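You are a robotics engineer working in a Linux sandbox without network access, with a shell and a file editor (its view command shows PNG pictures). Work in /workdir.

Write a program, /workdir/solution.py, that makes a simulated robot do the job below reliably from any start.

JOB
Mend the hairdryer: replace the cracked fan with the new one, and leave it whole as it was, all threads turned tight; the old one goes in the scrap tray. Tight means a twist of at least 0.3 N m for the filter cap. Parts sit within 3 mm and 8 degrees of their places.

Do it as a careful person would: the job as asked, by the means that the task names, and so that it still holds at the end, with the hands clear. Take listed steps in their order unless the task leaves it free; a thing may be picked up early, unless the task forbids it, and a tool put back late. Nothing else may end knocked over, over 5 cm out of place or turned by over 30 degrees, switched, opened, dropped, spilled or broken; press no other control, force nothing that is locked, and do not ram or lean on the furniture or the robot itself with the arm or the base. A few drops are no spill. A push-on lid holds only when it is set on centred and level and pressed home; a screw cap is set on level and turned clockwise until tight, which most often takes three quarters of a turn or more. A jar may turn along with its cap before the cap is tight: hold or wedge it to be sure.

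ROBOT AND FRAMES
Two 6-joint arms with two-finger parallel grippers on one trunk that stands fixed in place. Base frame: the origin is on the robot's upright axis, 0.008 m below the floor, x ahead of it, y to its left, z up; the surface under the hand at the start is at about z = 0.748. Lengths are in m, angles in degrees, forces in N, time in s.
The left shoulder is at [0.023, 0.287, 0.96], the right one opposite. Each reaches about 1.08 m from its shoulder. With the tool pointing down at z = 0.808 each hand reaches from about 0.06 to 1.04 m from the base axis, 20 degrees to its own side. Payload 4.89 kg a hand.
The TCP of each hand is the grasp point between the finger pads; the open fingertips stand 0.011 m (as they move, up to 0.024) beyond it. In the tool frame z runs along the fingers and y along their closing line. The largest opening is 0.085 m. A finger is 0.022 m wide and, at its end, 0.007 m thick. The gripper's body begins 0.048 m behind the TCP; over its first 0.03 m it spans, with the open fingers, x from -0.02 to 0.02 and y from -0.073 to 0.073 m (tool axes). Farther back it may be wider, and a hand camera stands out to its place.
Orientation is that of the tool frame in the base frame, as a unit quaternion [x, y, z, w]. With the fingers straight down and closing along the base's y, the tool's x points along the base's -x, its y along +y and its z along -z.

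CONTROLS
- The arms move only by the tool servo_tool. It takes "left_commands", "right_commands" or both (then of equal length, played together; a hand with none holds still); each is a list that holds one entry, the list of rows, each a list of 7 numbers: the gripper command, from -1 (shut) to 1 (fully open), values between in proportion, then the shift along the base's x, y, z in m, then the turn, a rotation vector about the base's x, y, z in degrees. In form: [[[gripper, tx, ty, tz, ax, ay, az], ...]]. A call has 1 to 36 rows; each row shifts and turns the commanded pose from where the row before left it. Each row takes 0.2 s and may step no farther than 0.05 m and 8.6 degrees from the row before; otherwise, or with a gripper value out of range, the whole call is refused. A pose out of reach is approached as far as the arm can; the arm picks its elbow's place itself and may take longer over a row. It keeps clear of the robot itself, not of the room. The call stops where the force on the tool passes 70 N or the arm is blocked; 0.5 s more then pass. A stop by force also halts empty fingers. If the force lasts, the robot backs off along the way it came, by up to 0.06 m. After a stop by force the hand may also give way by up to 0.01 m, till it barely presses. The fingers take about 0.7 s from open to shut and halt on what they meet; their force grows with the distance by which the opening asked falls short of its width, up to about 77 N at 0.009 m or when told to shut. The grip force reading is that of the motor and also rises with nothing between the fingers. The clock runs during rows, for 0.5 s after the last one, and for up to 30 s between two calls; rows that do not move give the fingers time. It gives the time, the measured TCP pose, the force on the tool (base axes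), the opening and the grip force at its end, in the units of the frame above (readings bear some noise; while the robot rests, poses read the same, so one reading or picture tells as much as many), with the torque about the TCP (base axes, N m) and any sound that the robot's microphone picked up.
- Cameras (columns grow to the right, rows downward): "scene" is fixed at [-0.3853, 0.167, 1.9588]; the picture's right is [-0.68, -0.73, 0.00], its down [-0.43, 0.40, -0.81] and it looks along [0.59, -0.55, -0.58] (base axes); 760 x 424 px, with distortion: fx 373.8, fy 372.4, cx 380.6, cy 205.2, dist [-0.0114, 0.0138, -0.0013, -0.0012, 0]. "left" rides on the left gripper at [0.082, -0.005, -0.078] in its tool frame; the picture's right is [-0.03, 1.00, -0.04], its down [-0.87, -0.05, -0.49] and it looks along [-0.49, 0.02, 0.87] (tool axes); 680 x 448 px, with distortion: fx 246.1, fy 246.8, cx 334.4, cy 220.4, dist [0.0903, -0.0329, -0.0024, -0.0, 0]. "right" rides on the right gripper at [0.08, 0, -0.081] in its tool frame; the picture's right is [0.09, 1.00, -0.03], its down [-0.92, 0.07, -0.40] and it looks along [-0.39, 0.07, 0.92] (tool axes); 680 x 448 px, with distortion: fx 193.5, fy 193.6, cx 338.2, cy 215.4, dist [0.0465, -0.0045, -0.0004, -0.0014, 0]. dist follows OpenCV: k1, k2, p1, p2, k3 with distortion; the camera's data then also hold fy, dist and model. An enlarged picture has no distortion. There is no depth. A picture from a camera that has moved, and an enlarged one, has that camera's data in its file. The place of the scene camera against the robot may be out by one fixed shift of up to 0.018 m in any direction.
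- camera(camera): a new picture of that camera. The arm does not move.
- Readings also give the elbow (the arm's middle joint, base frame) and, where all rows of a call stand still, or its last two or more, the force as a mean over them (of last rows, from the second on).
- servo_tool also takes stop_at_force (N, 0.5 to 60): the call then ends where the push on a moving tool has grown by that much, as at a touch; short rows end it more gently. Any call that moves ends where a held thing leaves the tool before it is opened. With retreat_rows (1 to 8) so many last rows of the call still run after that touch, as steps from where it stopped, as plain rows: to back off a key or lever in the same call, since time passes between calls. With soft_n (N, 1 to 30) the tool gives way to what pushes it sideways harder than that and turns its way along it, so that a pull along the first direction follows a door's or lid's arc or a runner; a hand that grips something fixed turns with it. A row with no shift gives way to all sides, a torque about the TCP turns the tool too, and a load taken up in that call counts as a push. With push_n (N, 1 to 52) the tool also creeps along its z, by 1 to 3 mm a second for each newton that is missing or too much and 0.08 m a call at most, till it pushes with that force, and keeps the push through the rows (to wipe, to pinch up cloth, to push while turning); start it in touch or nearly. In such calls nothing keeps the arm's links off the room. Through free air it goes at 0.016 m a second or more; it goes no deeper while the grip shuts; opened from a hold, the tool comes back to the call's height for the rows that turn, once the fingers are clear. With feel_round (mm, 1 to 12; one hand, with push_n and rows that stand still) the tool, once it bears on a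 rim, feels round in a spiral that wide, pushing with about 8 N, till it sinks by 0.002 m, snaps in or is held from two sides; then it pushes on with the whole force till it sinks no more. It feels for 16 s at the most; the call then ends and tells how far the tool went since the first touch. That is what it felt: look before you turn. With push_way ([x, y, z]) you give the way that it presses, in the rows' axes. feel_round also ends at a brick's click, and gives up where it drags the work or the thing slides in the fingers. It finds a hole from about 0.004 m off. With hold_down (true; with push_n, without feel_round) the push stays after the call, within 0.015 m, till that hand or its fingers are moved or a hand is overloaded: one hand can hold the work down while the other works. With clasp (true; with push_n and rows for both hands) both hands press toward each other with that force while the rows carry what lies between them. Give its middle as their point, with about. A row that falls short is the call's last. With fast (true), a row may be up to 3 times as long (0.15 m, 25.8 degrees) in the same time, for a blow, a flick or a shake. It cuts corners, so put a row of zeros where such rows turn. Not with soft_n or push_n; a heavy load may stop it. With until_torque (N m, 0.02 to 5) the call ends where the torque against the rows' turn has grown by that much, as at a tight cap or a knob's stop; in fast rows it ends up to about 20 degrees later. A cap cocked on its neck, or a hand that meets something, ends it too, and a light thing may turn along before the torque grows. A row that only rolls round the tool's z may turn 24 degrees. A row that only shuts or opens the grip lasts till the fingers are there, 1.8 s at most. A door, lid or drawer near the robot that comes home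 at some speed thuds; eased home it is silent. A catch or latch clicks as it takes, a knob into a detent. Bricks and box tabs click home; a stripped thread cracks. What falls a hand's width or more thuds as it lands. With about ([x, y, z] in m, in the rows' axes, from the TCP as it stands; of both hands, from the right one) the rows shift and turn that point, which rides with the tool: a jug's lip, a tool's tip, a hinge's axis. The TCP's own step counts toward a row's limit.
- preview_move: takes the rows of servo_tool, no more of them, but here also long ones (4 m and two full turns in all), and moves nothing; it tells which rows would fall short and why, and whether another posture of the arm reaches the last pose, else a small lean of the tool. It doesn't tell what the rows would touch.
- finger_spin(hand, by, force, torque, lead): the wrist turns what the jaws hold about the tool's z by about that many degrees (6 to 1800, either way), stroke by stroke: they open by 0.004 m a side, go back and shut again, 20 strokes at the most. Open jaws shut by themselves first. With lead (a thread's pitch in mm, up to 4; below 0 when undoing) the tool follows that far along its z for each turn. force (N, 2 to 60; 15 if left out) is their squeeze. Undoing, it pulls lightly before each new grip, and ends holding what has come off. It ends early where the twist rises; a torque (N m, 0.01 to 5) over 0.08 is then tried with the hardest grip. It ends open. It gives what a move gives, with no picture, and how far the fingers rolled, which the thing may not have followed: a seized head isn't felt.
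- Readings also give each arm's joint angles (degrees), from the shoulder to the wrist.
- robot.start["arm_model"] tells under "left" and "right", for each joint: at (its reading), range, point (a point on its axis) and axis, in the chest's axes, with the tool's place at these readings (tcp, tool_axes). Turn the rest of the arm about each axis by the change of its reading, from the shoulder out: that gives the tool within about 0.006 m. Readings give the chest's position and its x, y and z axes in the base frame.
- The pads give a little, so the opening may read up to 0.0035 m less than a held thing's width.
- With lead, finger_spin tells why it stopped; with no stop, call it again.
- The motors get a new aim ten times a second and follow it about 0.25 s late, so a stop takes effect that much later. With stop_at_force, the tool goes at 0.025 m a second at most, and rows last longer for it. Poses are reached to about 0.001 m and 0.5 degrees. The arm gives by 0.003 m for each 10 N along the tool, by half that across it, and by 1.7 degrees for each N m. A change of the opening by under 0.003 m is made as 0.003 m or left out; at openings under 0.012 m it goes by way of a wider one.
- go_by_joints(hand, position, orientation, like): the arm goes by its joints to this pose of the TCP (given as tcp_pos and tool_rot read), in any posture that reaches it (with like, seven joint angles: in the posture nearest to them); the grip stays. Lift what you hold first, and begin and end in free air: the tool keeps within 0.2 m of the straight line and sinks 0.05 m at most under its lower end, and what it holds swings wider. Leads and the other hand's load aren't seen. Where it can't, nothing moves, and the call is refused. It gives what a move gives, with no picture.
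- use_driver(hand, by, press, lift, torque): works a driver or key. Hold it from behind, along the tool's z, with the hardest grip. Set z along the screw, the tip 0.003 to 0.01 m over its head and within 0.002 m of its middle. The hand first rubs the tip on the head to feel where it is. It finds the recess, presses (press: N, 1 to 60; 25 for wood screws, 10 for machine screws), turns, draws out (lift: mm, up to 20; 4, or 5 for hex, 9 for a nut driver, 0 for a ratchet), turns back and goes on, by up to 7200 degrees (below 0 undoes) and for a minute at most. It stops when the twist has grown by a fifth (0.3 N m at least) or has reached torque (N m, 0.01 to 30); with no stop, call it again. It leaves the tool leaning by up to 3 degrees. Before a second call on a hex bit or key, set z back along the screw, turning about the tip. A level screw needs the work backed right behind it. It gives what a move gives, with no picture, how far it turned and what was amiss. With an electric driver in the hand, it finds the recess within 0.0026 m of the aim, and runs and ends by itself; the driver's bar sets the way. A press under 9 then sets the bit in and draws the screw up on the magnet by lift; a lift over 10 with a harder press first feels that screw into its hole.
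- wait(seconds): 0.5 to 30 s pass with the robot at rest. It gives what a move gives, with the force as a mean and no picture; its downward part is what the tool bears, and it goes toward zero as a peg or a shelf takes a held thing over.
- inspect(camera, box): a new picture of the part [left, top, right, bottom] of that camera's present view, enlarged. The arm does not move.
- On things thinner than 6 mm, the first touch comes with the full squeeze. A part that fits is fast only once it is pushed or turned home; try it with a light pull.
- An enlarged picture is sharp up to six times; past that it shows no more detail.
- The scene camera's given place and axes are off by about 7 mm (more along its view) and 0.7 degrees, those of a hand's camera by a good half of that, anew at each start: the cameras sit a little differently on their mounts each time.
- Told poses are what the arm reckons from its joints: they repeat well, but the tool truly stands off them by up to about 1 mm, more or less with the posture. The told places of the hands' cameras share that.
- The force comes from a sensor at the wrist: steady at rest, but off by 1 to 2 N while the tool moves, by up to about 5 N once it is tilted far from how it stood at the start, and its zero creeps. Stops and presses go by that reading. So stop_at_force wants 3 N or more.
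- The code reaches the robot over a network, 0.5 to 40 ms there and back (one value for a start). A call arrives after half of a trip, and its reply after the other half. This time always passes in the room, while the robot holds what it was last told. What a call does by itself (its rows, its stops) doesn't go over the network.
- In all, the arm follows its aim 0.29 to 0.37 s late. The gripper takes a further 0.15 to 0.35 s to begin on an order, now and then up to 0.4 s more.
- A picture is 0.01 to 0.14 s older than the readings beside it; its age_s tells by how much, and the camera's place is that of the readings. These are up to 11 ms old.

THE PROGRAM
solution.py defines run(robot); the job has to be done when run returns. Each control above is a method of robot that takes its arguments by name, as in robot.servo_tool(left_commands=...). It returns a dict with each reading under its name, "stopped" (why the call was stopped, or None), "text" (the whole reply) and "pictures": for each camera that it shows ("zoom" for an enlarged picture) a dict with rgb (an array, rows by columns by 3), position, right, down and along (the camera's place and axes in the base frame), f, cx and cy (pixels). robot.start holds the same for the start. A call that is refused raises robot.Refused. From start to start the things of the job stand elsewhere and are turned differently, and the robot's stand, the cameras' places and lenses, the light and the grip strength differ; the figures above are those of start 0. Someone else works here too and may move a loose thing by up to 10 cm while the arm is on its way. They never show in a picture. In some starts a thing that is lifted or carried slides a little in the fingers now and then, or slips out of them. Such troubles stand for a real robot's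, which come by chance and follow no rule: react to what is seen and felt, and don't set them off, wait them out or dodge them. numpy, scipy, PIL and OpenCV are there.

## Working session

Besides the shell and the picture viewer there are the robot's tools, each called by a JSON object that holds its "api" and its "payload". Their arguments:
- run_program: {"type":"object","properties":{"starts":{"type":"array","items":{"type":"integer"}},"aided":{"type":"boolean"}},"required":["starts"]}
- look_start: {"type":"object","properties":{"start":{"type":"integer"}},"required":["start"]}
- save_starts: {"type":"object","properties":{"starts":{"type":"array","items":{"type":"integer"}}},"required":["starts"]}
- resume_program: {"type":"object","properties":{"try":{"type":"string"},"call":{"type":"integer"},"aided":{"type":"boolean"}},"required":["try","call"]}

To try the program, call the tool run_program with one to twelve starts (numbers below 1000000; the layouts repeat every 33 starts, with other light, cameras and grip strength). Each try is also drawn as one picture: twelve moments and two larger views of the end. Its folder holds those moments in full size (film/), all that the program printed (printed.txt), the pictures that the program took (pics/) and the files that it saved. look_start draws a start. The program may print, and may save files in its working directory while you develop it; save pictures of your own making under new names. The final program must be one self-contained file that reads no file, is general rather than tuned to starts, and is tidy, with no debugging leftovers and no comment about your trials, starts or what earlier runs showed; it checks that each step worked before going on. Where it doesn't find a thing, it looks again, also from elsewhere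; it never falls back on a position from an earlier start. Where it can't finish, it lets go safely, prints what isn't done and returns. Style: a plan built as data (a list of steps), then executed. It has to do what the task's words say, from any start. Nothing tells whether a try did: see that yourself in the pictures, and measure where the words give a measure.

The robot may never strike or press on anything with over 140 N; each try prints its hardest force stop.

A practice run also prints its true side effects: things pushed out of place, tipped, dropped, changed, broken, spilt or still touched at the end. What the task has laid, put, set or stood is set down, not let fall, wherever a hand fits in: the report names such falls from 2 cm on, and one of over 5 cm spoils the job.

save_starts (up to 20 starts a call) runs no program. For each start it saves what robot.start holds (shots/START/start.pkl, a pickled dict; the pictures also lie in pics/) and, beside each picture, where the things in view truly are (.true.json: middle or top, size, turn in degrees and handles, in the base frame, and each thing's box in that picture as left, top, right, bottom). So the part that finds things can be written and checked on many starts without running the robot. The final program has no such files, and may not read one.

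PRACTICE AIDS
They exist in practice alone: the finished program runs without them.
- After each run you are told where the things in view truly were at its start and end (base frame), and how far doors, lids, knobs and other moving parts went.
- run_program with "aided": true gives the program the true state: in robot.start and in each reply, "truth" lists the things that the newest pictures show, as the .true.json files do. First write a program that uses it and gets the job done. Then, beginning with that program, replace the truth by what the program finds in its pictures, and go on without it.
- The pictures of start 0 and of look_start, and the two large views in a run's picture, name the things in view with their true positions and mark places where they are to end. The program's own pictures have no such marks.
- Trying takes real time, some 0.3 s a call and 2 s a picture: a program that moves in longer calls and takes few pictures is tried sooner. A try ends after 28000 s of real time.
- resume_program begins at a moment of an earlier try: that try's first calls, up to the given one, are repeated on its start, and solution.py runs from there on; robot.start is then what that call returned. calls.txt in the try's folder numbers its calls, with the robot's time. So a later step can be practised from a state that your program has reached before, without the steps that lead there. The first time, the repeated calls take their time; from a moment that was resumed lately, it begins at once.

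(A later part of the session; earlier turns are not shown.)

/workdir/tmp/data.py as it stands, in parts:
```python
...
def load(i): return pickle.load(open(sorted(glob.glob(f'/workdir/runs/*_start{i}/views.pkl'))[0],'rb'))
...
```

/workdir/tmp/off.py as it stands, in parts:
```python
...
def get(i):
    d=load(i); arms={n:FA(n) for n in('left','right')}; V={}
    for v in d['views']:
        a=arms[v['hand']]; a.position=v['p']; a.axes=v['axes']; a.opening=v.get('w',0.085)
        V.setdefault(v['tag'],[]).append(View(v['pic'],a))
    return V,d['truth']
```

```bash
cd /workdir && cat src/b_sight.py
```

```text
# --------------------------------------------------------------------------- pictures

def brightness(rgb):
    return np.log(rgb.mean(axis=-1) + 8.0)


def warmth(rgb):
    """High on orange and brown, near zero on grey."""
    return np.maximum(np.log((rgb[..., 0] + 12.0) / (rgb[..., 2] + 12.0)), 0.0)


def redness(rgb):
    return np.log((rgb[..., 0] + 10.0) / (rgb[..., 1:].max(axis=-1) + 10.0))


def tealness(rgb):
    return np.log((rgb[..., 1:].min(axis=-1) + 10.0) / (rgb[..., 0] + 10.0))


def disc(radius):
    """Structuring element; the radius is in cells."""
    size = 2 * int(round(radius)) + 1
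    return cv2.getStructuringElement(cv2.MORPH_ELLIPSE, (size, size))


class Grid:
    """Level raster: rows run along the base's x, columns along its y."""

    def __init__(self, middle, half_size, cell):
        self.cell = cell
        self.corner = np.asarray(middle)[:2] - half_size
        self.shape = tuple(np.round(2 * np.broadcast_to(half_size, 2) / cell).astype(int) + 1)

    def points(self, z):
        index = np.moveaxis(np.indices(self.shape), 0, -1)
        return np.dstack([self.corner + index * self.cell, np.full(self.shape, z)])

    def place(self, index, z):
        return at_height(self.corner + np.asarray(index) * self.cell, z)

    def index(self, points):
        return (np.asarray(points)[..., :2] - self.corner) / self.cell


class View:
    """A picture from a hand's camera, placed with that camera's latest calibration."""

    def __init__(self, picture, arm):
        self.picture, self.arm = picture, arm
        self.tcp, self.tool, self.opening = arm.position, arm.axes, arm.opening
        self.rgb = np.asarray(picture["rgb"], np.float32)
        self.told_axes = np.column_stack([picture["right"], picture["down"], picture["along"]])

    @property
    def origin(self):
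        return self.picture["position"] + self.tool @ self.arm.camera_shift

    @property
    def axes(self):
        return Rotation.from_rotvec(self.tool @ self.arm.camera_turn).as_matrix() @ self.told_axes

    def sights(self, points):
        """Lines of sight to points, in the camera's own frame."""
        return (points - self.origin) @ self.axes

    def pixels(self, sights):
        lens = self.picture
        depth = np.maximum(sights[..., 2], 1e-4)
        x, y = sights[..., 0] / depth, sights[..., 1] / depth
        k1, k2, p1, p2, k3 = np.zeros(5) if lens.get("dist") is None else lens["dist"]
        r2 = np.minimum(x * x + y * y, (lens["cx"] ** 2 + lens["cy"] ** 2) / lens["f"] ** 2)
        radial = 1 + r2 * (k1 + r2 * (k2 + r2 * k3))
        u = x * radial + 2 * p1 * x * y + p2 * (r2 + 2 * x * x)
        v = y * radial + 2 * p2 * x * y + p1 * (r2 + 2 * y * y)
        return lens["f"] * u + lens["cx"], lens.get("fy", lens["f"]) * v + lens["cy"]

    def meet(self, sights, point, normal=UP):
        """Where lines of sight meet a plane."""
        rays = sights @ self.axes.T
        return self.origin + rays * ((point - self.origin) @ normal / (rays @ normal))[..., None]

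    def sample(self, points):
        """The colours at a 2-D array of points, and which of the points lie inside the picture."""
        u, v = self.pixels(self.sights(points))
        inside = (u > 1) & (v > 1) & (u < self.rgb.shape[1] - 2) & (v < self.rgb.shape[0] - 2)
        u, v = (np.clip(a, -9, 9999).astype(np.float32) for a in (u, v))
        return cv2.remap(self.rgb, u, v, cv2.INTER_LINEAR, borderMode=cv2.BORDER_REPLICATE), inside

    def past_fingers(self, points):
        """Which points the gripper cannot hide."""
        eye, rays = (self.origin - self.tcp) @ self.tool, (points - self.origin) @ self.tool
        cross = eye + rays * ((eye[0] - 0.014) / np.maximum(-rays[..., :1], 1e-6))
        return (cross[..., 2] > tip_length(self.opening) + 0.004) | (np.abs(cross[..., 1]) > 0.085)

    def top_view(self, grid, z):
        """The picture laid out on a level plane, and where that is valid."""
        points = grid.points(z)
        rgb, inside = self.sample(points)
        return rgb, inside & self.past_fingers(points)


# --------------------------------------------------------------------------- round parts

@dataclass(frozen=True)
class Edge:
    """A circle on a part, across which a shade changes."""
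    radius: float
    height: float           # over the part's foot
    shade: object
    outward: int            # +1 where the shade rises outward, -1 where it falls
    half: int = 0           # +1: seen on the camera's side only, -1: on the far side only
    holes: float = 0.0      # radius of dark holes to be filled in beforehand

    def shades(self, rgb, cell):
        shades = self.shade(rgb).astype(np.float32)
        return cv2.morphologyEx(shades, cv2.MORPH_CLOSE, disc(self.holes // cell)) if self.holes else shades


@dataclass(frozen=True)
class Part:
    """A round part at nominal size. Heights are over its foot; seat is its foot's depth under the closed cap's top."""
    name: str
    radius: float
    height: float
    tips_at: float
    squeeze: float
    seat: float
    edges: tuple


CAP = Part("filter cap", 0.0274, 0.054, 0.028, 0.012, 0.054,
           (Edge(0.0229, 0.054, brightness, -1, holes=0.0016),))
GUARD = Part("fan guard", 0.0230, 0.039, 0.010, 0.005, 0.043,
             (Edge(0.0230, 0.0, warmth, -1, 1), Edge(0.0210, 0.028, warmth, 1, 1)))
OLD_FAN = Part("cracked fan", 0.0192, 0.019, 0.003, 0.012, 0.039,
               (Edge(0.0192, 0.016, warmth, -1, -1), Edge(0.0192, 0.0, warmth, -1, 1)))
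NEW_FAN = Part("new fan", 0.0192, 0.019, 0.003, 0.006, 0.039,
               (Edge(0.0192, 0.016, brightness, -1, -1), Edge(0.0174, 0.016, brightness, 1, 1)))
DRYER_HEIGHT = 0.178        # from the table to the closed cap's top
HANDLE_DEPTH = 0.063        # of the handle's top under the closed cap's top


def slopes(shades):
    """The direction in which the shade rises, as complex numbers of length near 1 on every clear edge."""
    down, right = np.gradient(cv2.GaussianBlur(shades, (0, 0), 0.9))
    return (down + 1j * right) / np.sqrt(down ** 2 + right ** 2 + 0.03 ** 2)


def ring_mean(field, radius, turns):
    """Round each cell, the mean of a complex field on a circle, unwound by so many turns (radius in cells)."""
    rows, columns = np.ogrid[-int(radius) - 3:int(radius) + 4, -int(radius) - 3:int(radius) + 4]
    offsets = -rows - 1j * columns
    ring = np.exp(-0.5 * ((np.abs(offsets) - radius) / 0.6) ** 2)
    return fftconvolve(field, (ring / ring.sum() * np.exp(-1j * turns * np.angle(offsets))).astype(np.complex64), "same")


def part_match(views, grid, part, scale, foot_z):
    """For each cell, how well the pictures show the part standing upright there (about 1 at best)."""
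    total, count = 0.0, 0.1 * len(views)
    for view, edge in itertools.product(views, part.edges):
        points = grid.points(foot_z + scale * edge.height)
        rgb, valid = view.sample(points)
        if len(views) > 1:
            valid &= view.past_fingers(points)
        field, radius = slopes(edge.shades(rgb, grid.cell)), scale * edge.radius / grid.cell
        match = ring_mean(field, radius, 1)
        if edge.half:
            side = edge.half * unit((view.origin - points)[..., :2] + 1e-9) @ [1.0, 1.0j]
            match = match + (ring_mean(field, radius, 0) / side + ring_mean(field, radius, 2) * side) / 2
        total, count = total + edge.outward * match.real * valid, count + valid
    return total / count


def peaks(score, count, spacing):
    """Indices of the highest local maxima, best first."""
    tops = np.argwhere((score == ndimage.maximum_filter(score, spacing)) & (score > 0.1))
    return tops[np.argsort(-score[tuple(tops.T)])[:count]]


def likely_feet(view, part, scale, near, within, count=1):
    """The places around near where one picture best shows the part standing upright."""
    cell = max(0.0004, 1.2 * np.linalg.norm(near - view.origin) / view.picture["f"])
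    grid = Grid(near, within + 1.3 * part.radius, cell)
    score = part_match([view], grid, part, scale, near[2]) * (apart(grid.points(0.0), near) <= within)
    return [grid.place(index, near[2]) for index in peaks(score, count, int(0.01 / cell))]


def trace_edge(view, edge, scale, foot, band, axis=UP):
    """Lines of sight to the edge within band of where it is expected, and how many were looked for."""
    cell, radius = 0.0001, scale * edge.radius
    first = unit(np.cross(axis, [0.0, 1.0, 0.0]))
    angles = np.arange(0.0, 2 * np.pi, cell / radius)
    outward = np.outer(np.cos(angles), first) + np.outer(np.sin(angles), np.cross(axis, first))
    offsets = np.arange(-band - 0.004, band + 0.004, cell)
    centre = foot + scale * edge.height * axis
    rgb, inside = view.sample(centre + outward[:, None] * (radius + offsets)[None, :, None])
    blur = max(2.0, 0.8 * np.linalg.norm(centre - view.origin) / view.picture["f"] / cell)
    rise = edge.outward * blur * ndimage.gaussian_filter(edge.shades(rgb, cell), (3.0, blur), order=(0, 1))
    spokes = np.linspace(0, len(angles), 120, endpoint=False).astype(int)
    spokes = spokes[edge.half * outward[spokes] @ (view.origin - centre) >= 0.0]
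    rise = np.where(inside & (np.abs(offsets) <= band), rise, 0.0)[spokes]
    found = offsets[rise.argmax(axis=1)]
    clear = (rise.max(axis=1) > 0.025) & (np.abs(found) < band - cell)
    points = centre + outward[spokes] * (radius + found)[:, None]
    return view.sights(points[clear]), len(spokes)


def edge_misses(view, sights, edge, scale, foot, axis=UP):
    """How far traced points lie off the edge of a part with this foot and axis."""
    centre = foot + scale * edge.height * axis
    return np.linalg.norm(view.meet(sights, centre, axis) - centre, axis=-1) - scale * edge.radius


@dataclass
class Sighting:
    foot: np.ndarray
    axis: np.ndarray
    match: float            # share of the part's edges that the picture shows

    @property
    def tilt(self):
        return np.degrees(np.arccos(self.axis[2]))


def fit_part(view, part, scale, foot, free_height=False, hinge=None, axis=UP):
    """Fit the part's edges to one picture: its place on the level, and if asked its height and its tilt about hinge."""
    free = np.array([True, True, free_height, hinge is not None])
    hinge = np.zeros(3) if hinge is None else hinge

    def posed(values):
        change = np.zeros(4)
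        change[free] = values
        return foot + change[:3], Rotation.from_rotvec(hinge * change[3] / part.radius).apply(axis)

    def misses(values):
        return np.concatenate([edge_misses(view, sights, edge, scale, *posed(values))
                               for edge, (sights, _) in zip(part.edges, traces)])

    values = np.zeros(free.sum())
    for band in (0.0025, 0.0014, 0.0008):
        place, direction = posed(values)
        traces = [trace_edge(view, edge, scale, place, band, direction) for edge in part.edges]
        if sum(len(sights) for sights, _ in traces) < 20:
            return Sighting(foot, axis, 0.0)
        values = least_squares(misses, values, loss="cauchy", f_scale=band / 6, bounds=(-0.02, 0.02),
                               x_scale=0.001, gtol=None).x
    match = np.sum(np.abs(misses(values)) < 0.0004) / sum(count for _, count in traces)
    return Sighting(*posed(values), match)


def handle_heading(views, top, scale):
    """The way the teal handle points from the dryer's axis, and how teal that strip is (0 to 1)."""
    angles = np.arange(-180.0, 180.0, 0.5)
    along, across = (a.ravel() for a in np.meshgrid(np.linspace(0.04, 0.118, 20), np.linspace(-0.016, 0.016, 13)))
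    strips = top + scale * (heading(angles)[:, None] * along[:, None] + heading(angles + 90)[:, None] * across[:, None]
                            - (HANDLE_DEPTH + 0.015) * UP)
    teal, seen = 0.0, len(along)
    for view in views:
        rgb, inside = view.sample(strips)
        valid = inside & view.past_fingers(strips)
        teal, seen = teal + np.sum((tealness(rgb) > 0.3) & valid, axis=1), seen + valid.sum(axis=1)
    share = ndimage.gaussian_filter1d(teal / seen, 3, mode="wrap")
    return angles[share.argmax()], share.max()


def find_dryer(views, middle):
    """The middle of the cap's top: a light disc in a dark rim with a teal handle below it. None if not seen."""
    grid = Grid(middle, np.array([0.24, 0.36]), 0.002)
    heights = np.arange(0.885, 0.965, 0.006)
    score = np.stack([part_match(views, grid, CAP, 1.02, z - 1.02 * CAP.height) for z in heights], axis=-1)
    tops = [(grid.place(index[:2], heights[index[2]]), score[tuple(index)]) for index in peaks(score, 8, 15)]
    rated = [(ring * handle_heading(views, top, 1.02)[1], top) for top, ring in tops]
    rating, top = max(rated, key=lambda pair: pair[0], default=(0.0, None))
    return top if rating > 0.12 else None


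def calibrate_camera(arm, views, top, scale, cap_known):
    """Set the camera's true place on its hand from pictures of the cap. Gives the cap's top and the dryer's scale."""
    edge, traced = CAP.edges[0], []
    for view in views:
        fits = [fit_part(view, CAP, scale, foot, free_height=True)
                for lift in (-0.006, 0.0, 0.006)
                for foot in likely_feet(view, CAP, scale, top + (lift - scale * CAP.height) * UP, 0.014)]
        best = max(fits, key=lambda fit: fit.match, default=None)
        if best and best.match > 0.6:
            traced.append((view, trace_edge(view, edge, scale, best.foot, 0.0008)[0]))
    if len(traced) < len(views) - 1:
        raise Failed(f"the {arm.name} camera does not see the filter cap clearly")

    def applied(values):
        arm.camera_shift, arm.camera_turn = values[:3] * 0.003, values[3:6] * 0.005
        return (top, scale) if cap_known else (top + values[6:9] * 0.02, scale + values[9] * 0.1)

    def misses(values):
        new_top, new_scale = applied(values)
        foot = new_top - new_scale * CAP.height * UP
        return np.concatenate([edge_misses(view, sights, edge, new_scale, foot) / 0.0002 for view, sights in traced]
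                              + [np.tile(0.3 * values, 60)])

    return applied(least_squares(misses, np.zeros(10), loss="soft_l1").x)
```

```bash
cd /workdir && cat src/c_bench.py; cat tmp/off.py tmp/data.py tmp/ed.py tmp/e9.py tmp/t1.py
```

```text
# --------------------------------------------------------------------------- the table and what stands on it

def grown(mask, radius):
    return cv2.dilate(mask.astype(np.uint8), disc(radius)) > 0


def opened(mask, radius):
    return cv2.morphologyEx(mask.astype(np.uint8), cv2.MORPH_OPEN, disc(radius)) > 0


def bare_table(views, grid, table_z, dryer):
    """Where each picture shows bare table top, where each is valid, and where they agree on bare table."""
    tops, valid = zip(*(view.top_view(grid, table_z) for view in views))
    valid = np.array(valid)
    logs = np.array([cv2.GaussianBlur(np.log(top + 8.0), (0, 0), 1.1) for top in tops])
    slope = np.sqrt(np.mean(np.sum(np.square(np.gradient(logs, axis=(1, 2))), axis=0), axis=-1))
    around = valid & (apart(grid.points(0.0), dryer) < 0.2)
    plain = np.array([s < max(0.008, 3.2 * np.percentile(s[a], 20)) if a.sum() > 500 else s < 0.008
                      for s, a in zip(slope, around)]) & valid
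    same_camera = np.array([[a.arm is b.arm for b in views] for a in views])
    change = np.array([log - np.median(logs[same][(plain & around)[same]], axis=0)
                       for log, same in zip(logs, same_camera)])
    light = change.mean(axis=-1)
    plain &= (np.abs(light + 0.05) < 0.4) & (np.abs(change - light[..., None]).max(axis=-1) < 0.06)
    plain = np.array([opened(mask, 2) for mask in plain])
    surely = plain.sum(axis=0) >= np.maximum(0.6 * valid.sum(axis=0), 3)
    bare = []
    for mask in plain:
        labels, count = ndimage.label(mask)
        overlap = np.bincount(labels[surely & mask], minlength=count + 1) * grid.cell ** 2
        bare.append(grown((overlap > 0.003)[labels], 1))
    bare = np.array(bare)
    return bare, valid, bare.sum(axis=0) >= 2


def carve_heights(views, grid, table_z, dryer):
    """The height of whatever stands on each cell of the table, and where the table is bare.

    Space that a camera looks through onto bare table is empty. What is left stands on the table; what hides
    bare table from most cameras is solid too, even where one can see through beneath it.
    """
    bare, valid, table = bare_table(views, grid, table_z, dryer)
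    hidden = valid & ~bare & ~grown(~table, 2)
    cells = np.argwhere(opened(table, 6))
    outline = cv2.convexHull(np.vstack([cells, cells + [grid.shape[0], 0]])[:, ::-1].astype(np.int32))
    over_table = ~grown(cv2.fillConvexPoly(np.zeros(grid.shape, np.uint8), outline, 1) == 0, 4)
    standing, heights = over_table & ~table, np.zeros(grid.shape)
    for height in np.arange(0.01, TALLEST_THING + 0.001, 0.01):
        heights[opened(standing, 1)] = height
        empty, solid = np.zeros(grid.shape), np.zeros(grid.shape)
        for view, sees, hides in zip(views, bare, hidden):
            spread = (view.origin[2] - table_z) / (view.origin[2] - table_z - height)
            row, column = grid.index(view.origin) * (1 - spread)
            onto_table = np.array([[spread, 0.0, column], [0.0, spread, row]])
            for votes, mask in ((empty, sees), (solid, hides)):
                votes += cv2.warpAffine(mask.astype(np.uint8), onto_table, grid.shape[::-1],
                                        flags=cv2.INTER_NEAREST | cv2.WARP_INVERSE_MAP)
        standing &= empty <= solid / 4
        heights[opened((solid >= 3) & (empty <= solid / 4) & over_table, 5)] = height + 0.01
    return np.minimum(heights, TALLEST_THING), table


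def round_tops(views, grid, table_z):
    """Level circles on which the pictures agree, as (centre, radius): lids show where clear or grey walls do not."""
    heights, radii = np.arange(0.13, TALLEST_THING, 0.006), np.arange(0.02, 0.064, 0.0025)
    best, best_radius = [], []
    for height in heights:
        field, seen = 0.0, 1.5
        for view in views:
            rgb, valid = view.top_view(grid, table_z + height)
            field, seen = field + slopes(brightness(rgb)) ** 2 * valid, seen + valid
        rings = np.array([ring_mean((field / seen).astype(np.complex64), r / grid.cell, 2).real for r in radii])
        best.append(rings.max(axis=0))
        best_radius.append(radii[rings.argmax(axis=0)])
    best, best_radius = np.dstack(best), np.dstack(best_radius)
    return [(grid.place(index[:2], table_z + heights[index[2]]), best_radius[tuple(index)], best[tuple(index)])
            for index in peaks(best, 12, 21) if best[tuple(index)] > 0.2]


@dataclass
class Tray:
    middle: np.ndarray      # of its floor
    yaw: float
    half_size: np.ndarray

    FLOOR, RIM = 0.004, 0.028

    def inset(self, points):
        """How far points lie inside the tray's outline."""
        local = (points - self.middle) @ heading(np.array([self.yaw, self.yaw + 90.0])).T
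        return np.min(self.half_size - np.abs(local), axis=-1)


def find_tray(views, grid, table_z):
    """The red patch of a tray's size, or None."""
    red, seen = 0.0, 0.0
    for view in views:
        rgb, valid = view.top_view(grid, table_z + 0.7 * Tray.RIM)
        red, seen = red + ((redness(rgb) > 0.28) & valid), seen + valid
    labels, count = ndimage.label(opened(ndimage.binary_fill_holes(red > 0.45 * seen), 0.004 / grid.cell))
    for label in range(1, count + 1):
        cells = np.argwhere(labels == label).astype(np.float32)
        middle, size, yaw = cv2.minAreaRect(cells)
        if 0.075 < min(size) * grid.cell and max(size) * grid.cell < 0.15 and len(cells) > 0.6 * size[0] * size[1]:
            return Tray(grid.place(middle, table_z + Tray.FLOOR), yaw, np.array(size) * grid.cell / 2)
    return None
import sys,glob,time; sys.path.insert(0,'/workdir/tmp')
from data import *
exec(compile(''.join(open(f).read() for f in sorted(glob.glob('/workdir/src/[a-z]_*.py'))),'sol','exec'))
np.set_printoptions(precision=2,suppress=True,linewidth=200)
class FA:
    def __init__(s,n): s.name=n; s.camera_shift=np.zeros(3); s.camera_turn=np.zeros(3); s.opening=0.085
def get(i):
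    d=load(i); arms={n:FA(n) for n in('left','right')}; V={}
    for v in d['views']:
        a=arms[v['hand']]; a.position=v['p']; a.axes=v['axes']; a.opening=v.get('w',0.085)
        V.setdefault(v['tag'],[]).append(View(v['pic'],a))
    return V,d['truth']
import pickle,glob
def load(i): return pickle.load(open(sorted(glob.glob(f'/workdir/runs/*_start{i}/views.pkl'))[0],'rb'))
STARTS=[7,9,10,15,17,18,20,25,29,30]
import re
def sub(path,old,new):
    s=open(path).read(); assert s.count(old)==1,(s.count(old),old[:60]); open(path,'w').write(s.replace(old,new))
def redef(path,name,new):
    """replace a top-level def/class, or a method (name starts with a dot)"""
    s=open(path).read()
    if name.startswith('.'):
        m=re.search(r'^(    @\w+\n)?    def '+name[1:]+r'\(.*?(?=^    def |^    @|^\S|\Z)',s,re.S|re.M); 
    else:
        m=re.search(r'^(@[^\n]+\n)?(def|class) '+name+r'\b.*?(?=^\S|\Z)',s,re.S|re.M)
    assert m,name
    tail=re.search(r'\n*\Z',m.group(0)).group(0)
    open(path,'w').write(s[:m.start()]+(new.strip('\n')+tail if new else '')+s[m.end():])
import pickle
def proj(pic,P):
    P=np.atleast_2d(P)-pic['position']
    z=P@pic['along']; x=P@pic['right']/z; y=P@pic['down']/z
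    k1,k2,p1,p2,k3=pic['dist']
    r=x*x+y*y; s=1+r*(k1+r*(k2+r*k3))
    return np.stack([pic['f']*x*s+pic['cx'],pic['fy']*y*s+pic['cy']],-1)
def run(robot):
    rd=dict(robot.start); arms=[Arm(robot,n,rd) for n in('left','right')]
    th={t['name']:t for t in robot.start['truth']}; out=[]
    def snap(a,tag,P=None,rad=None):
        if P is None: r=robot.camera(camera=a.name); pic=r['pictures'][a.name]
        else:
            p0=robot.start['pictures'][a.name]; R0=Rotation.from_quat(robot.start[a.name+'_tool_rot']).as_matrix(); M=a.axes@R0.T
            pic=dict(p0,position=a.position+M@(p0['position']-robot.start[a.name+'_tcp_pos']),right=M@p0['right'],down=M@p0['down'],along=M@p0['along'])
            u,v=proj(pic,P)[0]; h=rad*pic['f']/((P-pic['position'])@pic['along'])
            r=robot.inspect(camera=a.name,box=[int(max(0,u-h)),int(max(0,v-h)),int(min(680,u+h)),int(min(448,v+h))]); pic=r['pictures']['zoom']
        th.update({t['name']:t for t in r['truth']})
        out.append(dict(tag=tag,pic=dict(pic),hand=a.name,p=a.position,axes=a.axes,truth=r['truth'],j=a.read('joint angles')))
    y0=np.mean([a.position[1] for a in arms])
    for a in arms: a.move(a.rest,0,0)
    for a in arms:
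        for x,y in [(0.66,0.26),(0.80,0.26),(0.94,0.26),(0.94,0.08),(0.80,0.06),(0.66,0.08)]:
            p=np.array([x,y0+a.side*y,1.08])
            while not a.posture(p,0,0,0.085)[0][0]: p=p-0.005*unit(at_height(p-a.shoulder,0))
            r=a.move(p,0,0)
            if r['stopped'] or np.linalg.norm(p-a.position)>0.002: print('short',p,a.position,r['stopped'])
            snap(a,'survey')
        a.move(a.rest,0,0)
    c=at_height(th['filter cap']['centre'],th['filter cap']['foot_top_z'][1]); f=np.array(th['new fan']['centre'])
    a=min(arms,key=lambda a:apart(a.shoulder,c)); b=[x for x in arms if x is not a][0]
    pan=np.degrees(np.arctan2(*(c-a.shoulder)[[1,0]]))+a.side*9
    for yaw,dz,back in [(-135,0.115,-0.03),(-45,0.115,0.03),(45,0.115,-0.03),(135,0.115,0.03)]:
        p=c+dz*UP-back*heading(pan+yaw)*0.5
        a.move(p,pan+yaw,0); snap(a,'cap',c,0.04)
    a.move(a.position+0.03*UP); a.move(a.rest,0,0)
    a=min(arms,key=lambda a:apart(a.shoulder,f)); yaw=np.degrees(np.arctan2(*(f-a.shoulder)[[1,0]]))
    p=at_height(f,1.05)
    while not a.posture(p,yaw,0,0.085)[0][0]: p=p-0.005*unit(at_height(p-a.shoulder,0))
    a.move(p,yaw,0); snap(a,'fan',f,0.06)
    pickle.dump(dict(views=out,truth=th,start={k:v for k,v in robot.start.items()}),open('views.pkl','wb'))
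from off import *
for i in STARTS:
    V,th=get(i); t=time.time()
    c=at_height(th['filter cap']['centre'],th['filter cap']['foot_top_z'][1]); tz=th['new fan']['foot_top_z'][0]
    mid=np.array([0.8,np.mean([v.origin[1] for v in V['survey']]),0])
    top=find_dryer(V['survey'],mid); h=handle_heading(V['survey'],top,1.02)
    arm=V['cap'][0].arm
    top2,s=calibrate_camera(arm,V['cap'],top,1.02,False)
    f=at_height(th['new fan']['centre'],tz); v=V['fan'][0]
    fit=fit_part(v,NEW_FAN,s,likely_feet(v,NEW_FAN,s,f,0.03)[0])
    print(i,(top-c)*1e3,'hd %.1f %.2f'%(h[0]-th['filter cap']['yaw']-90,h[1]),(top2-c)*1e3,'s %.3f %.3f'%(s,(c[2]-tz)/.178),arm.camera_shift*1e3,np.degrees(arm.camera_turn),'fan',v.arm is arm,(fit.foot-f)[:2]*1e3,'%.2f'%fit.match,'%.0fs'%(time.time()-t))
```

```bash
cd /workdir/tmp && python t1.py; cat t2.py t4.py lib.py
```

```text
7 [-1.    0.37 -6.  ] hd 2.0 0.60 [-0.09  0.33  6.04] s 0.986 0.989 [-2.1   0.7   0.04] [ 0.01 -0.23  0.33] fan True [1.14 0.56] 0.93 5s
9 [-1.    0.49  1.  ] hd 1.0 0.67 [0.6  0.41 4.73] s 0.988 0.994 [ 0.03  0.8  -1.86] [-0.05 -0.04 -0.86] fan True [ 1.31 -0.09] 0.98 4s
10 [ 0.  -1.6 -5. ] hd 0.0 0.67 [ 0.09 -0.38 -0.78] s 0.988 0.989 [-1.85  1.69 -0.07] [-0.09 -0.13  0.16] fan False [1.05 0.16] 0.96 4s
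15 [-3.   -0.11 -6.  ] hd 1.5 0.58 [-0.05  0.07  9.83] s 1.008 1.017 [-5.91  0.41  0.75] [ 0.02 -0.01 -0.04] fan True [3.26 0.54] 0.50 4s
17 [ 1.   -5.02  2.  ] hd 1.5 0.64 [-0.32 -0.48  1.42] s 1.025 1.034 [ 3.15  3.53 -0.25] [ 0.16 -0.11  0.2 ] fan True [0.4  3.19] 1.00 4s
18 [ 1.   -0.73 -9.  ] hd 0.0 0.72 [-0.74 -0.43 -6.73] s 1.018 1.011 [ 2.79  1.61 -0.78] [-0.11  0.05  0.66] fan False [1.14 2.08] 0.55 4s
20 [ 0.   -0.15 -9.  ] hd 0.5 0.64 [-0.13  0.01 -8.51] s 0.991 0.989 [ 2.71 -0.94  0.79] [-0.03 -0.09  0.37] fan True [-1.42 -0.07] 0.44 4s
25 [ 0.    1.95 -3.  ] hd -2.0 0.60 [0.5  0.06 0.14] s 1.060 1.056 [-0.27 -0.08 -0.68] [ 0.07 -0.06  0.75] fan False [-0.26  1.51] 0.87 4s
29 [0.   0.67 2.  ] hd -0.5 0.70 [ 0.33 -0.19  6.3 ] s 1.022 1.028 [-3.06  1.74  0.12] [-0.05  0.02 -0.22] fan True [2.04 1.17] 0.74 4s
30 [-1.   -4.94 -1.  ] hd -1.0 0.69 [ 0.72 -0.24 -5.26] s 1.030 1.028 [-0.9   5.27 -0.2 ] [-0.29 -0.01  0.  ] fan True [-0.63 -1.12] 0.50 4s
from off import *
ims=[]
for i in (list(map(int,sys.argv[1:])) or STARTS):
    V,th=get(i); t=time.time()
    c=at_height(th['filter cap']['centre'],th['filter cap']['foot_top_z'][1]); tz=th['new fan']['foot_top_z'][0]
    grid=Grid(c,np.array([0.32,0.5]),0.0025)
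    H,T=carve_heights(V['survey'],grid,tz,c)
    tr=find_tray(V['survey'],grid,tz)
    s=(c[2]-tz)/.178
    sc=agreed_match(V['survey'],grid,NEW_FAN,s,tz); pk=peaks(sc,3,9)
    print(i,'%.1fs'%(time.time()-t),(tr.middle-th['scrap tray inside']['top'])*1e3,tr.half_size*2e3,[(round(apart(grid.place(p,0),th['new fan']['centre'])*1e3),round(float(sc[tuple(p)]),2)) for p in pk])
    im=cv2.applyColorMap((H/0.26*255).astype(np.uint8),cv2.COLORMAP_JET); im[H==0]=(60,60,60); im[(H==0)&T]=(170,170,170)
    for v in load(i)['views']:
      for x in v['truth']:
        if 'centre' in x and x['name'] not in('dryer leaflet','cordless hairdryer','scrap tray'):
            r,cc=grid.index(x['centre']); cv2.circle(im,(int(cc),int(r)),int(x['size'][0]/2/.0025),(255,255,255),1)
    im=im[::-1,::-1].copy(); cv2.putText(im,str(i),(3,250),0,0.7,(0,255,255),2); ims.append(im)
while len(ims)%4: ims.append(ims[0]*0)
cv2.imwrite('a.png',np.vstack([np.hstack(ims[i:i+4]) for i in range(0,len(ims),4)]))
from off import *
for i in STARTS:
    V,th=get(i); t=time.time()
    c=at_height(th['filter cap']['centre'],th['filter cap']['foot_top_z'][1]); tz=th['new fan']['foot_top_z'][0]
    grid=Grid(c,np.array([0.25,0.4]),0.0025); s=(c[2]-tz)/.178
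    allt=[x for v in load(i)['views'] for x in v['truth'] if 'centre' in x]
    def nm(p):
        x=min(allt,key=lambda x:apart(x['centre'],p)); return x['name'].split()[-1] if apart(x['centre'],p)<0.02 else '?'
    print(i,' '.join(f'{nm(p)} h{(p[2]-tz)*1e3:.0f} r{r*1e3:.0f} {q:.2f};' for p,r,q in round_tops(V['survey'],grid,tz)[:7]),'%.1fs'%(time.time()-t))
    grid=Grid(c,np.array([0.25,0.4]),0.0016)
    sc=part_match(V['survey'],grid,NEW_FAN,s,tz); pk=peaks(sc,4,9)
    print('    fan',[(round(apart(grid.place(p,0),th['new fan']['centre'])*1e3),round(float(sc[tuple(p)]),2)) for p in pk])
import numpy as np, cv2
from scipy.spatial.transform import Rotation as Rot
DOWN = Rot.from_quat([0,1,0,0])
def pose(yaw=0, pitch=0):
    return Rot.from_euler('z',yaw,degrees=True)*Rot.from_euler('y',-pitch,degrees=True)*DOWN
class Arm:
    def __init__(s, robot, hand):
        s.r=robot; s.h=hand; s.last=robot.start; s.g=min(1,s.last[hand+'_grip_width']/0.0425-1)
    @property
    def p(s): return np.array(s.last[s.h+'_tcp_pos'])
    @property
    def R(s): return Rot.from_quat(s.last[s.h+'_tool_rot'])
    @property
    def F(s): return np.array(s.last[s.h+'_contact_force'])
    @property
    def T(s): return np.array(s.last[s.h+'_torque'])
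    @property
    def w(s): return s.last[s.h+'_grip_width']
    def rows(s, rows, **k):
        for i in range(0,len(rows),36):
            s.last=s.r.servo_tool(**{s.h+'_commands':[[list(map(float,r)) for r in rows[i:i+36]]]},**k)
            if s.last['stopped']: break
        return s.last
    def go(s,p=None,R=None,g=None,step=0.04,**k):
        if g is not None: s.g=g
        d=np.zeros(3) if p is None else np.array(p)-s.p
        rv=np.zeros(3) if R is None else (R*s.R.inv()).as_rotvec(degrees=True)
        n=int(max(1,np.ceil(np.linalg.norm(d)/step),np.ceil(np.linalg.norm(rv)/8)))
        return s.rows([[s.g,*(d/n),*(rv/n)]]*n,**k)
    def by(s,d,step=0.04,**k):
        d=np.array(d,float); n=int(max(1,np.ceil(np.linalg.norm(d)/step)))
        return s.rows([[s.g,*(d/n),0,0,0]]*n,**k)
    def grip(s,w):
        s.g=float(np.clip(w/0.0425-1,-1,1)); return s.rows([[s.g,0,0,0,0,0,0]]*2)
    def say(s,t):
        print(t,s.p,'F',s.F,'Tz',s.T[2],'w',s.w,s.last[s.h+'_grasp_force'],(s.last['stopped'] or '')[:60],{k:v for k,v in s.last.items() if not k.startswith(('left','right','chest','text','pictures','truth','time','stopped'))} or '')
def proj(pic,P):
    P=np.atleast_2d(P)-pic['position']
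    z=P@pic['along']; x=P@pic['right']/z; y=P@pic['down']/z
    k1,k2,p1,p2,k3=pic.get('dist',np.zeros(5)) if pic.get('dist') is not None else np.zeros(5)
    r=x*x+y*y; s=1+r*(k1+r*(k2+r*k3))
    xd=x*s+2*p1*x*y+p2*(r+2*x*x); yd=y*s+p1*(r+2*y*y)+2*p2*x*y
    return np.stack([pic['f']*xd+pic['cx'],pic.get('fy',pic['f'])*yd+pic['cy']],-1)
def truth(rep,name):
    t=rep.get('truth')
    if isinstance(t,dict): t=t.get('things',t)
    for x in t or []:
        if x['name']==name: return x
def zoom(robot,hand,P,rad,pic=None):
    pic=pic or robot.camera(camera=hand)['pictures'][hand]
    u,v=proj(pic,P)[0]; d=(np.array(P)-pic['position'])@pic['along']; h=rad*pic['f']/d
    return robot.inspect(camera=hand,box=[int(max(0,u-h*1.5)),int(max(0,v-h)),int(min(680,u+h*1.5)),int(min(448,v+h))])
SKIP=('spike','pot','box','leaflet','head','tray','can','jar','cup','duster','bottle','massager')
def show(r,only=('fan','filter','hairdryer')):
    for t in r['truth']:
        if any(k in t['name'] for k in only): print('   ',t['name'],t.get('centre'),t.get('size'),t.get('yaw'),t.get('tilt'),t.get('foot_top_z'),{k:v for k,v in t.items() if k not in('name','centre','size','yaw','tilt','foot_top_z')})
```

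View /workdir/start0/pics/000_scene.png

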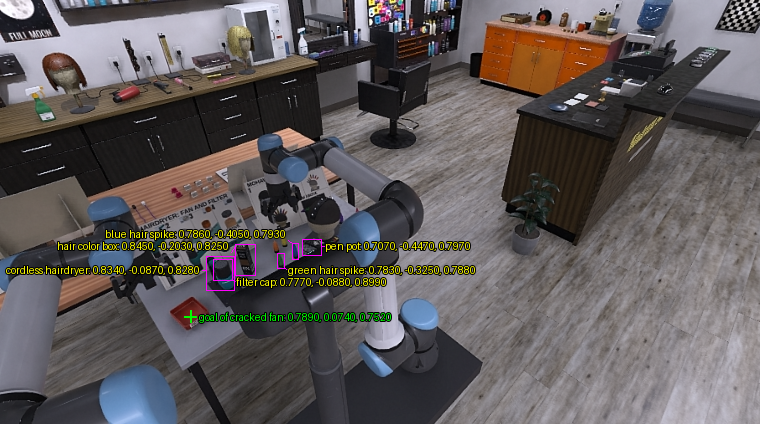

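```bash
cd /workdir/tmp && sed -i 's/agreed_match/part_match/' t2.py && python t2.py && cat mont.py && ls ../runs/015_start10 ../runs/015_start10/pics | head -60
```

```text
7 0.9s [-2.    0.54  1.  ] [120.74 107.42] [(340, 0.3), (342, 0.22), (355, 0.22)]
9 0.8s [-3.25  0.25  0.  ] [106.21 124.1 ] [(494, 0.26), (579, 0.24), (536, 0.23)]
10 0.7s [-2.17 -2.01  1.  ] [111.35 113.66] [(3, 0.34), (37, 0.21), (250, 0.2)]
15 0.8s [-4.25  2.25  0.  ] [112.5 117.5] [(323, 0.24), (307, 0.21), (310, 0.2)]
17 0.8s [ 2.11 -3.1   0.  ] [131.  116.4] [(372, 0.26), (340, 0.25), (401, 0.22)]
18 0.7s [-1.37 -3.12  0.  ] [120.96 105.94] [(2, 0.41), (216, 0.23), (242, 0.23)]
20 0.8s [-3.86 -0.16  0.  ] [120.2  112.19] [(275, 0.24), (1, 0.22), (247, 0.2)]
25 0.8s [-0.87 -1.44  0.  ] [119.32 106.18] [(1, 0.43), (310, 0.34), (344, 0.31)]
29 0.8s [ 1.1  -0.79  0.  ] [112.25 117.7 ] [(3, 0.27), (138, 0.24), (544, 0.19)]
30 0.7s [-1. -8.  0.] [115. 115.] [(457, 0.28), (10, 0.27), (497, 0.25)]
import sys,cv2,numpy as np
# usage: mont.py out cols [r:]file...
out=sys.argv[1]; cols=int(sys.argv[2]); W=int(sys.argv[3]); H=int(W*449/680)
ims=[]
for f in sys.argv[4:]:
    rot=f.startswith('r:'); f=f[2:] if rot else f
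    im=cv2.imread(f)
    if rot: im=im[::-1,::-1]
    ims.append(cv2.resize(im,(W,H),interpolation=cv2.INTER_AREA))
while len(ims)%cols: ims.append(np.zeros_like(ims[0]))
cv2.imwrite(out,np.vstack([np.hstack(ims[i:i+cols]) for i in range(0,len(ims),cols)]))
../runs/015_start10:
calls.txt
film
film.png
pics
printed.txt
solution.py
views.pkl

../runs/015_start10/pics:
000_left.json
000_left.png
000_right.json
000_right.png
000_scene.json
000_scene.png
005_left.json
005_left.png
007_left.json
007_left.png
009_left.json
009_left.png
012_left.json
012_left.png
014_left.json
014_left.png
016_left.json
016_left.png
020_right.json
020_right.png
022_right.json
022_right.png
024_right.json
024_right.png
027_right.json
027_right.png
029_right.json
029_right.png
031_right.json
031_right.png
035_zoom.json
035_zoom.png
038_zoom.json
038_zoom.png
040_zoom.json
040_zoom.png
043_zoom.json
043_zoom.png
048_zoom.json
048_zoom.png
```

View /workdir/tmp/a.png

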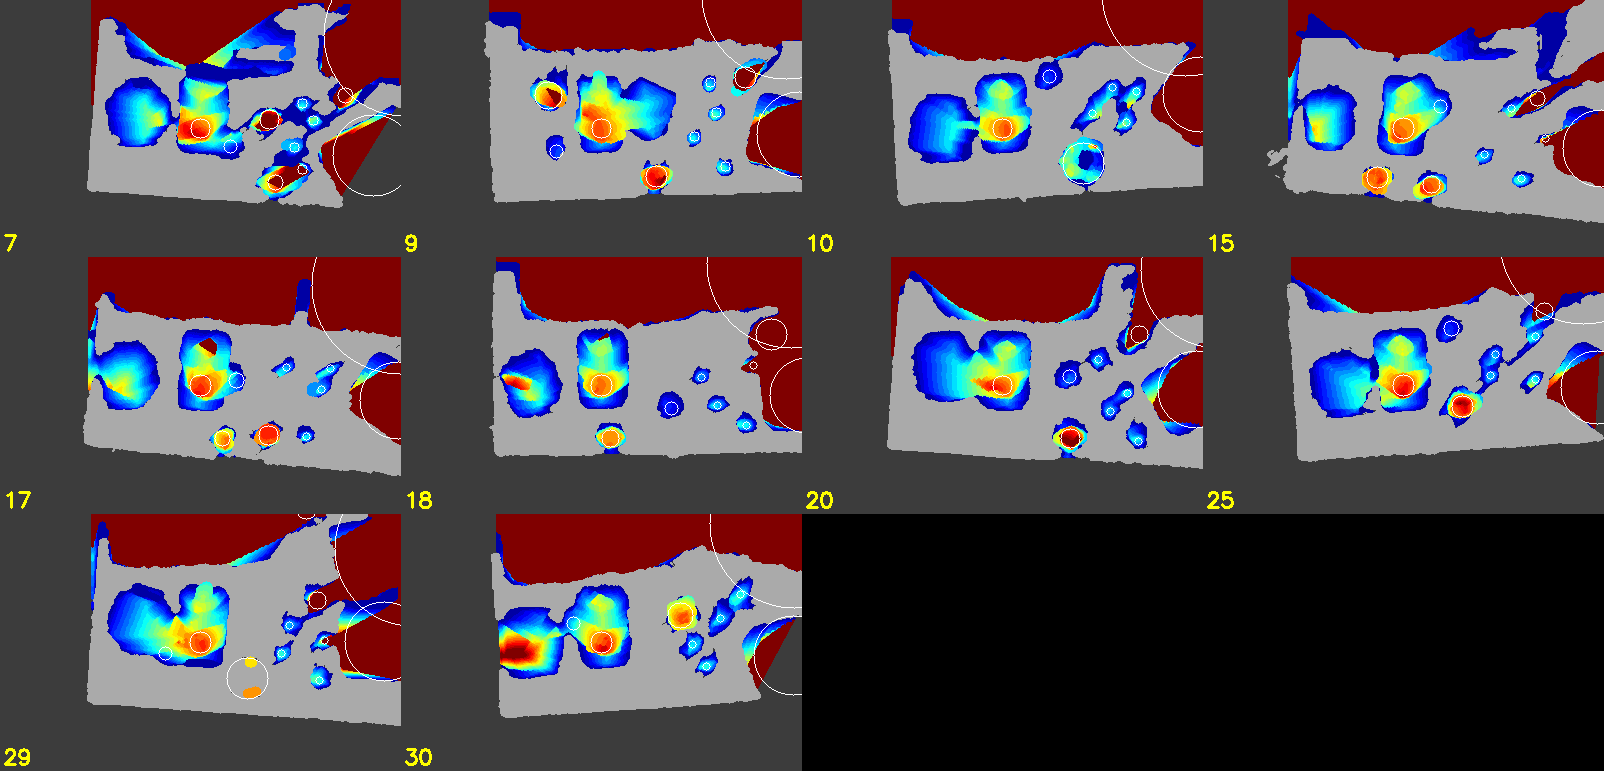

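```bash
cd /workdir && python tmp/mont.py tmp/a.png 3 600 r:runs/015_start7/pics/{012_left,014_left,029_right}.png r:runs/015_start15/pics/{012_left,014_left,029_right}.png r:runs/015_start29/pics/{012_left,014_left,029_right}.png; python - <<'E'
import json,glob,numpy as np
for i in range(33):
    th={}
    for f in glob.glob(f'/workdir/shots/{i}/pics/*.true.json')+glob.glob(f'/workdir/shots/{i}/*.true.json'):
        d=json.load(open(f)); d=d.get('things',d) if isinstance(d,dict) else d
        for t in d: th[t['name']]=t
    c=np.array(th['filter cap']['centre']) if 'filter cap' in th else None
    if i==0: print(th.get('dryer leaflet'))
    s=''
    for n,t in th.items():
        if 'centre' in t and c is not None and n not in('filter cap','cordless hairdryer'):
            d=np.array(t['centre'])-c
            if np.hypot(*d[:2])<0.27 or 'leaflet' in n or 'fan' in n: s+=' %s(%d,%d)'%(n.split()[-1][:4],d[0]*1e3,d[1]*1e3)
    print(i,c[:2] if c is not None else None,s)
E
```

```text
None
0 [ 0.777 -0.088]  fan(-126,-182) spik(6,-237) box(67,-115)
1 [ 0.819 -0.051]  fan(-99,-73) box(92,-203)
2 [0.749 0.113]  fan(-66,-161) spik(-50,-229) bott(59,-188) spik(95,-249) tray(-1,194)
3 [ 0.792 -0.026]  fan(-86,-134) spik(-55,-239) box(62,-145) spik(13,-221) tray(15,159)
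4 [ 0.781 -0.133]  fan(-27,-113) spik(-81,-250) tray(35,150)
5 [ 0.737 -0.082]  fan(-49,-84) spik(6,-210) mass(82,-140)
6 [0.835 0.147]  fan(-84,-161)
7 [ 0.779 -0.114]  fan(-44,-74) can(23,-172) spik(-45,-234) spik(64,-254)
8 [ 0.749 -0.171]  fan(-70,103) spik(-91,-199) tray(58,150)
9 [0.781 0.003]  fan(-55,113) bott(-120,-137) mass(83,133) spik(-19,-232)
10 [0.792 0.046]  fan(132,-117) jar(-87,-201) spik(37,-223)
11 [ 0.812 -0.007]  fan(-89,-133) spik(-68,-241)
12 [ 0.817 -0.013]  fan(-119,-49)
13 [ 0.773 -0.014]  fan(71,-133) tray(-1,194) spik(-27,-204)
14 [0.742 0.107]  fan(-56,-130) bott(-77,-249) dust(74,-114) spik(51,-251)
15 [ 0.847 -0.195]  fan(57,-91) can(-139,-69) bott(-122,67) spik(-64,-201)
16 [ 0.759 -0.034]  fan(-133,-16) bott(-83,-166) box(98,-141) spik(69,-207)
17 [ 0.837 -0.168]  fan(13,-88) can(-124,-168) box(-132,-54)
18 [0.783 0.078]  fan(-56,-173) can(-131,-20) spik(22,-248)
19 [ 0.83  -0.044]  fan(-91,-109) spik(-76,-205) mass(25,-132) spik(66,-209)
20 [ 0.79  -0.155]  fan(22,-166) can(-131,-170) spik(65,-239)
21 [ 0.814 -0.002]  fan(-43,-218)
22 [0.757 0.075]  fan(-103,-216) spik(57,-234)
23 [0.837 0.172]  fan(-97,0) spik(39,-222)
24 [ 0.81  -0.045]  fan(97,-138) spik(-69,-214) can(-120,196) spik(-19,-226)
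25 [0.818 0.075]  fan(144,-119) bott(-50,-146) tray(5,157)
26 [0.78  0.007]  fan(92,-81) cup(-56,-185)
27 [ 0.804 -0.155]  fan(-100,-20) dust(-120,-186) bott(24,-138) spik(53,-212)
28 [ 0.809 -0.002]  fan(136,-125)
29 [ 0.768 -0.122]  fan(-27,88) jar(-87,-115)
30 [0.805 0.105]  fan(48,72) spik(-58,-262)
31 [0.814 0.025]  fan(-5,-103)
32 [0.814 0.037]  fan(1,-114)[ WARN:0@0.009] global loadsave.cpp:275 findDecoder imread_('runs/015_start7/pics/012_left.png'): can't open/read file: check file path/integrity
Traceback (most recent call last):
  File "/workdir/tmp/mont.py", line 8, in <module>
    if rot: im=im[::-1,::-1]
               ~~^^^^^^^^^^^
TypeError: 'NoneType' object is not subscriptable
```

View /workdir/tmp/a.png

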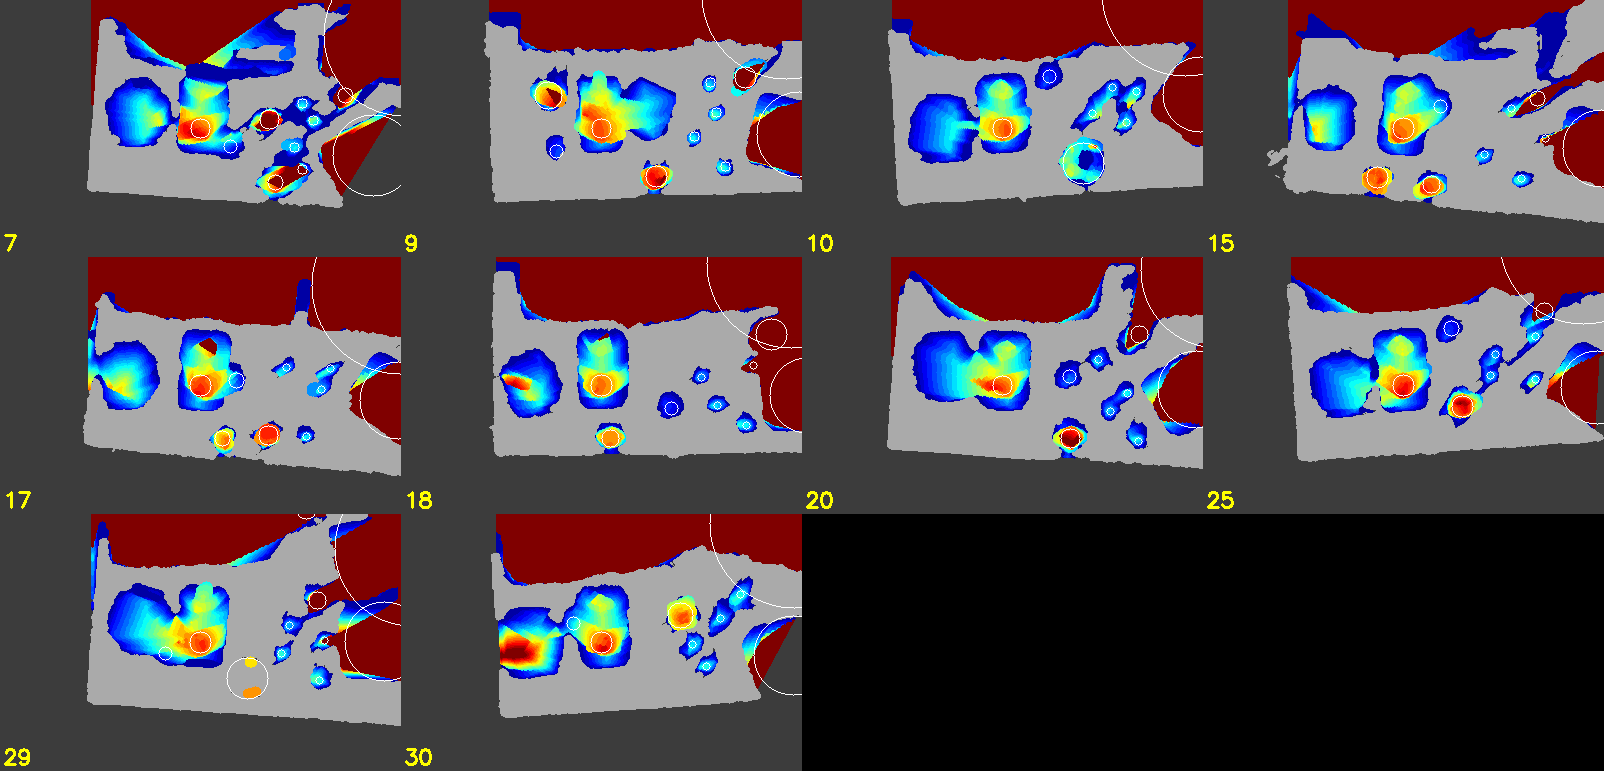

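```bash
cd /workdir/tmp && cat > t5.py <<'E'
from off import *
rows=[]
for i in (7,15,25):
    V,th=get(i)
    rows.append(np.hstack([cv2.resize(V['survey'][k].rgb[::-1,::-1,::-1].astype(np.uint8),(600,395),interpolation=cv2.INTER_AREA) for k in (3,5,10)]))
    print(th['dryer leaflet'],th['filter cap']['centre'])
cv2.imwrite('a.png',np.vstack(rows))
E
python t5.py
```

```text
{'name': 'dryer leaflet', 'centre': [1.043, -0.147, 0.867], 'size': [0.407, 0.187, 0.257], 'yaw': -95.0, 'tilt': 0, 'foot_top_z': [0.739, 0.996]} [0.779, -0.114, 0.888]
{'name': 'dryer leaflet', 'centre': [1.144, -0.277, 0.873], 'size': [0.403, 0.185, 0.255], 'yaw': -94.0, 'tilt': 0, 'foot_top_z': [0.746, 1.001]} [0.847, -0.195, 0.9]
{'name': 'dryer leaflet', 'centre': [1.129, 0.101, 0.881], 'size': [0.422, 0.194, 0.267], 'yaw': -87.0, 'tilt': 0, 'foot_top_z': [0.748, 1.015]} [0.818, 0.075, 0.907]
```

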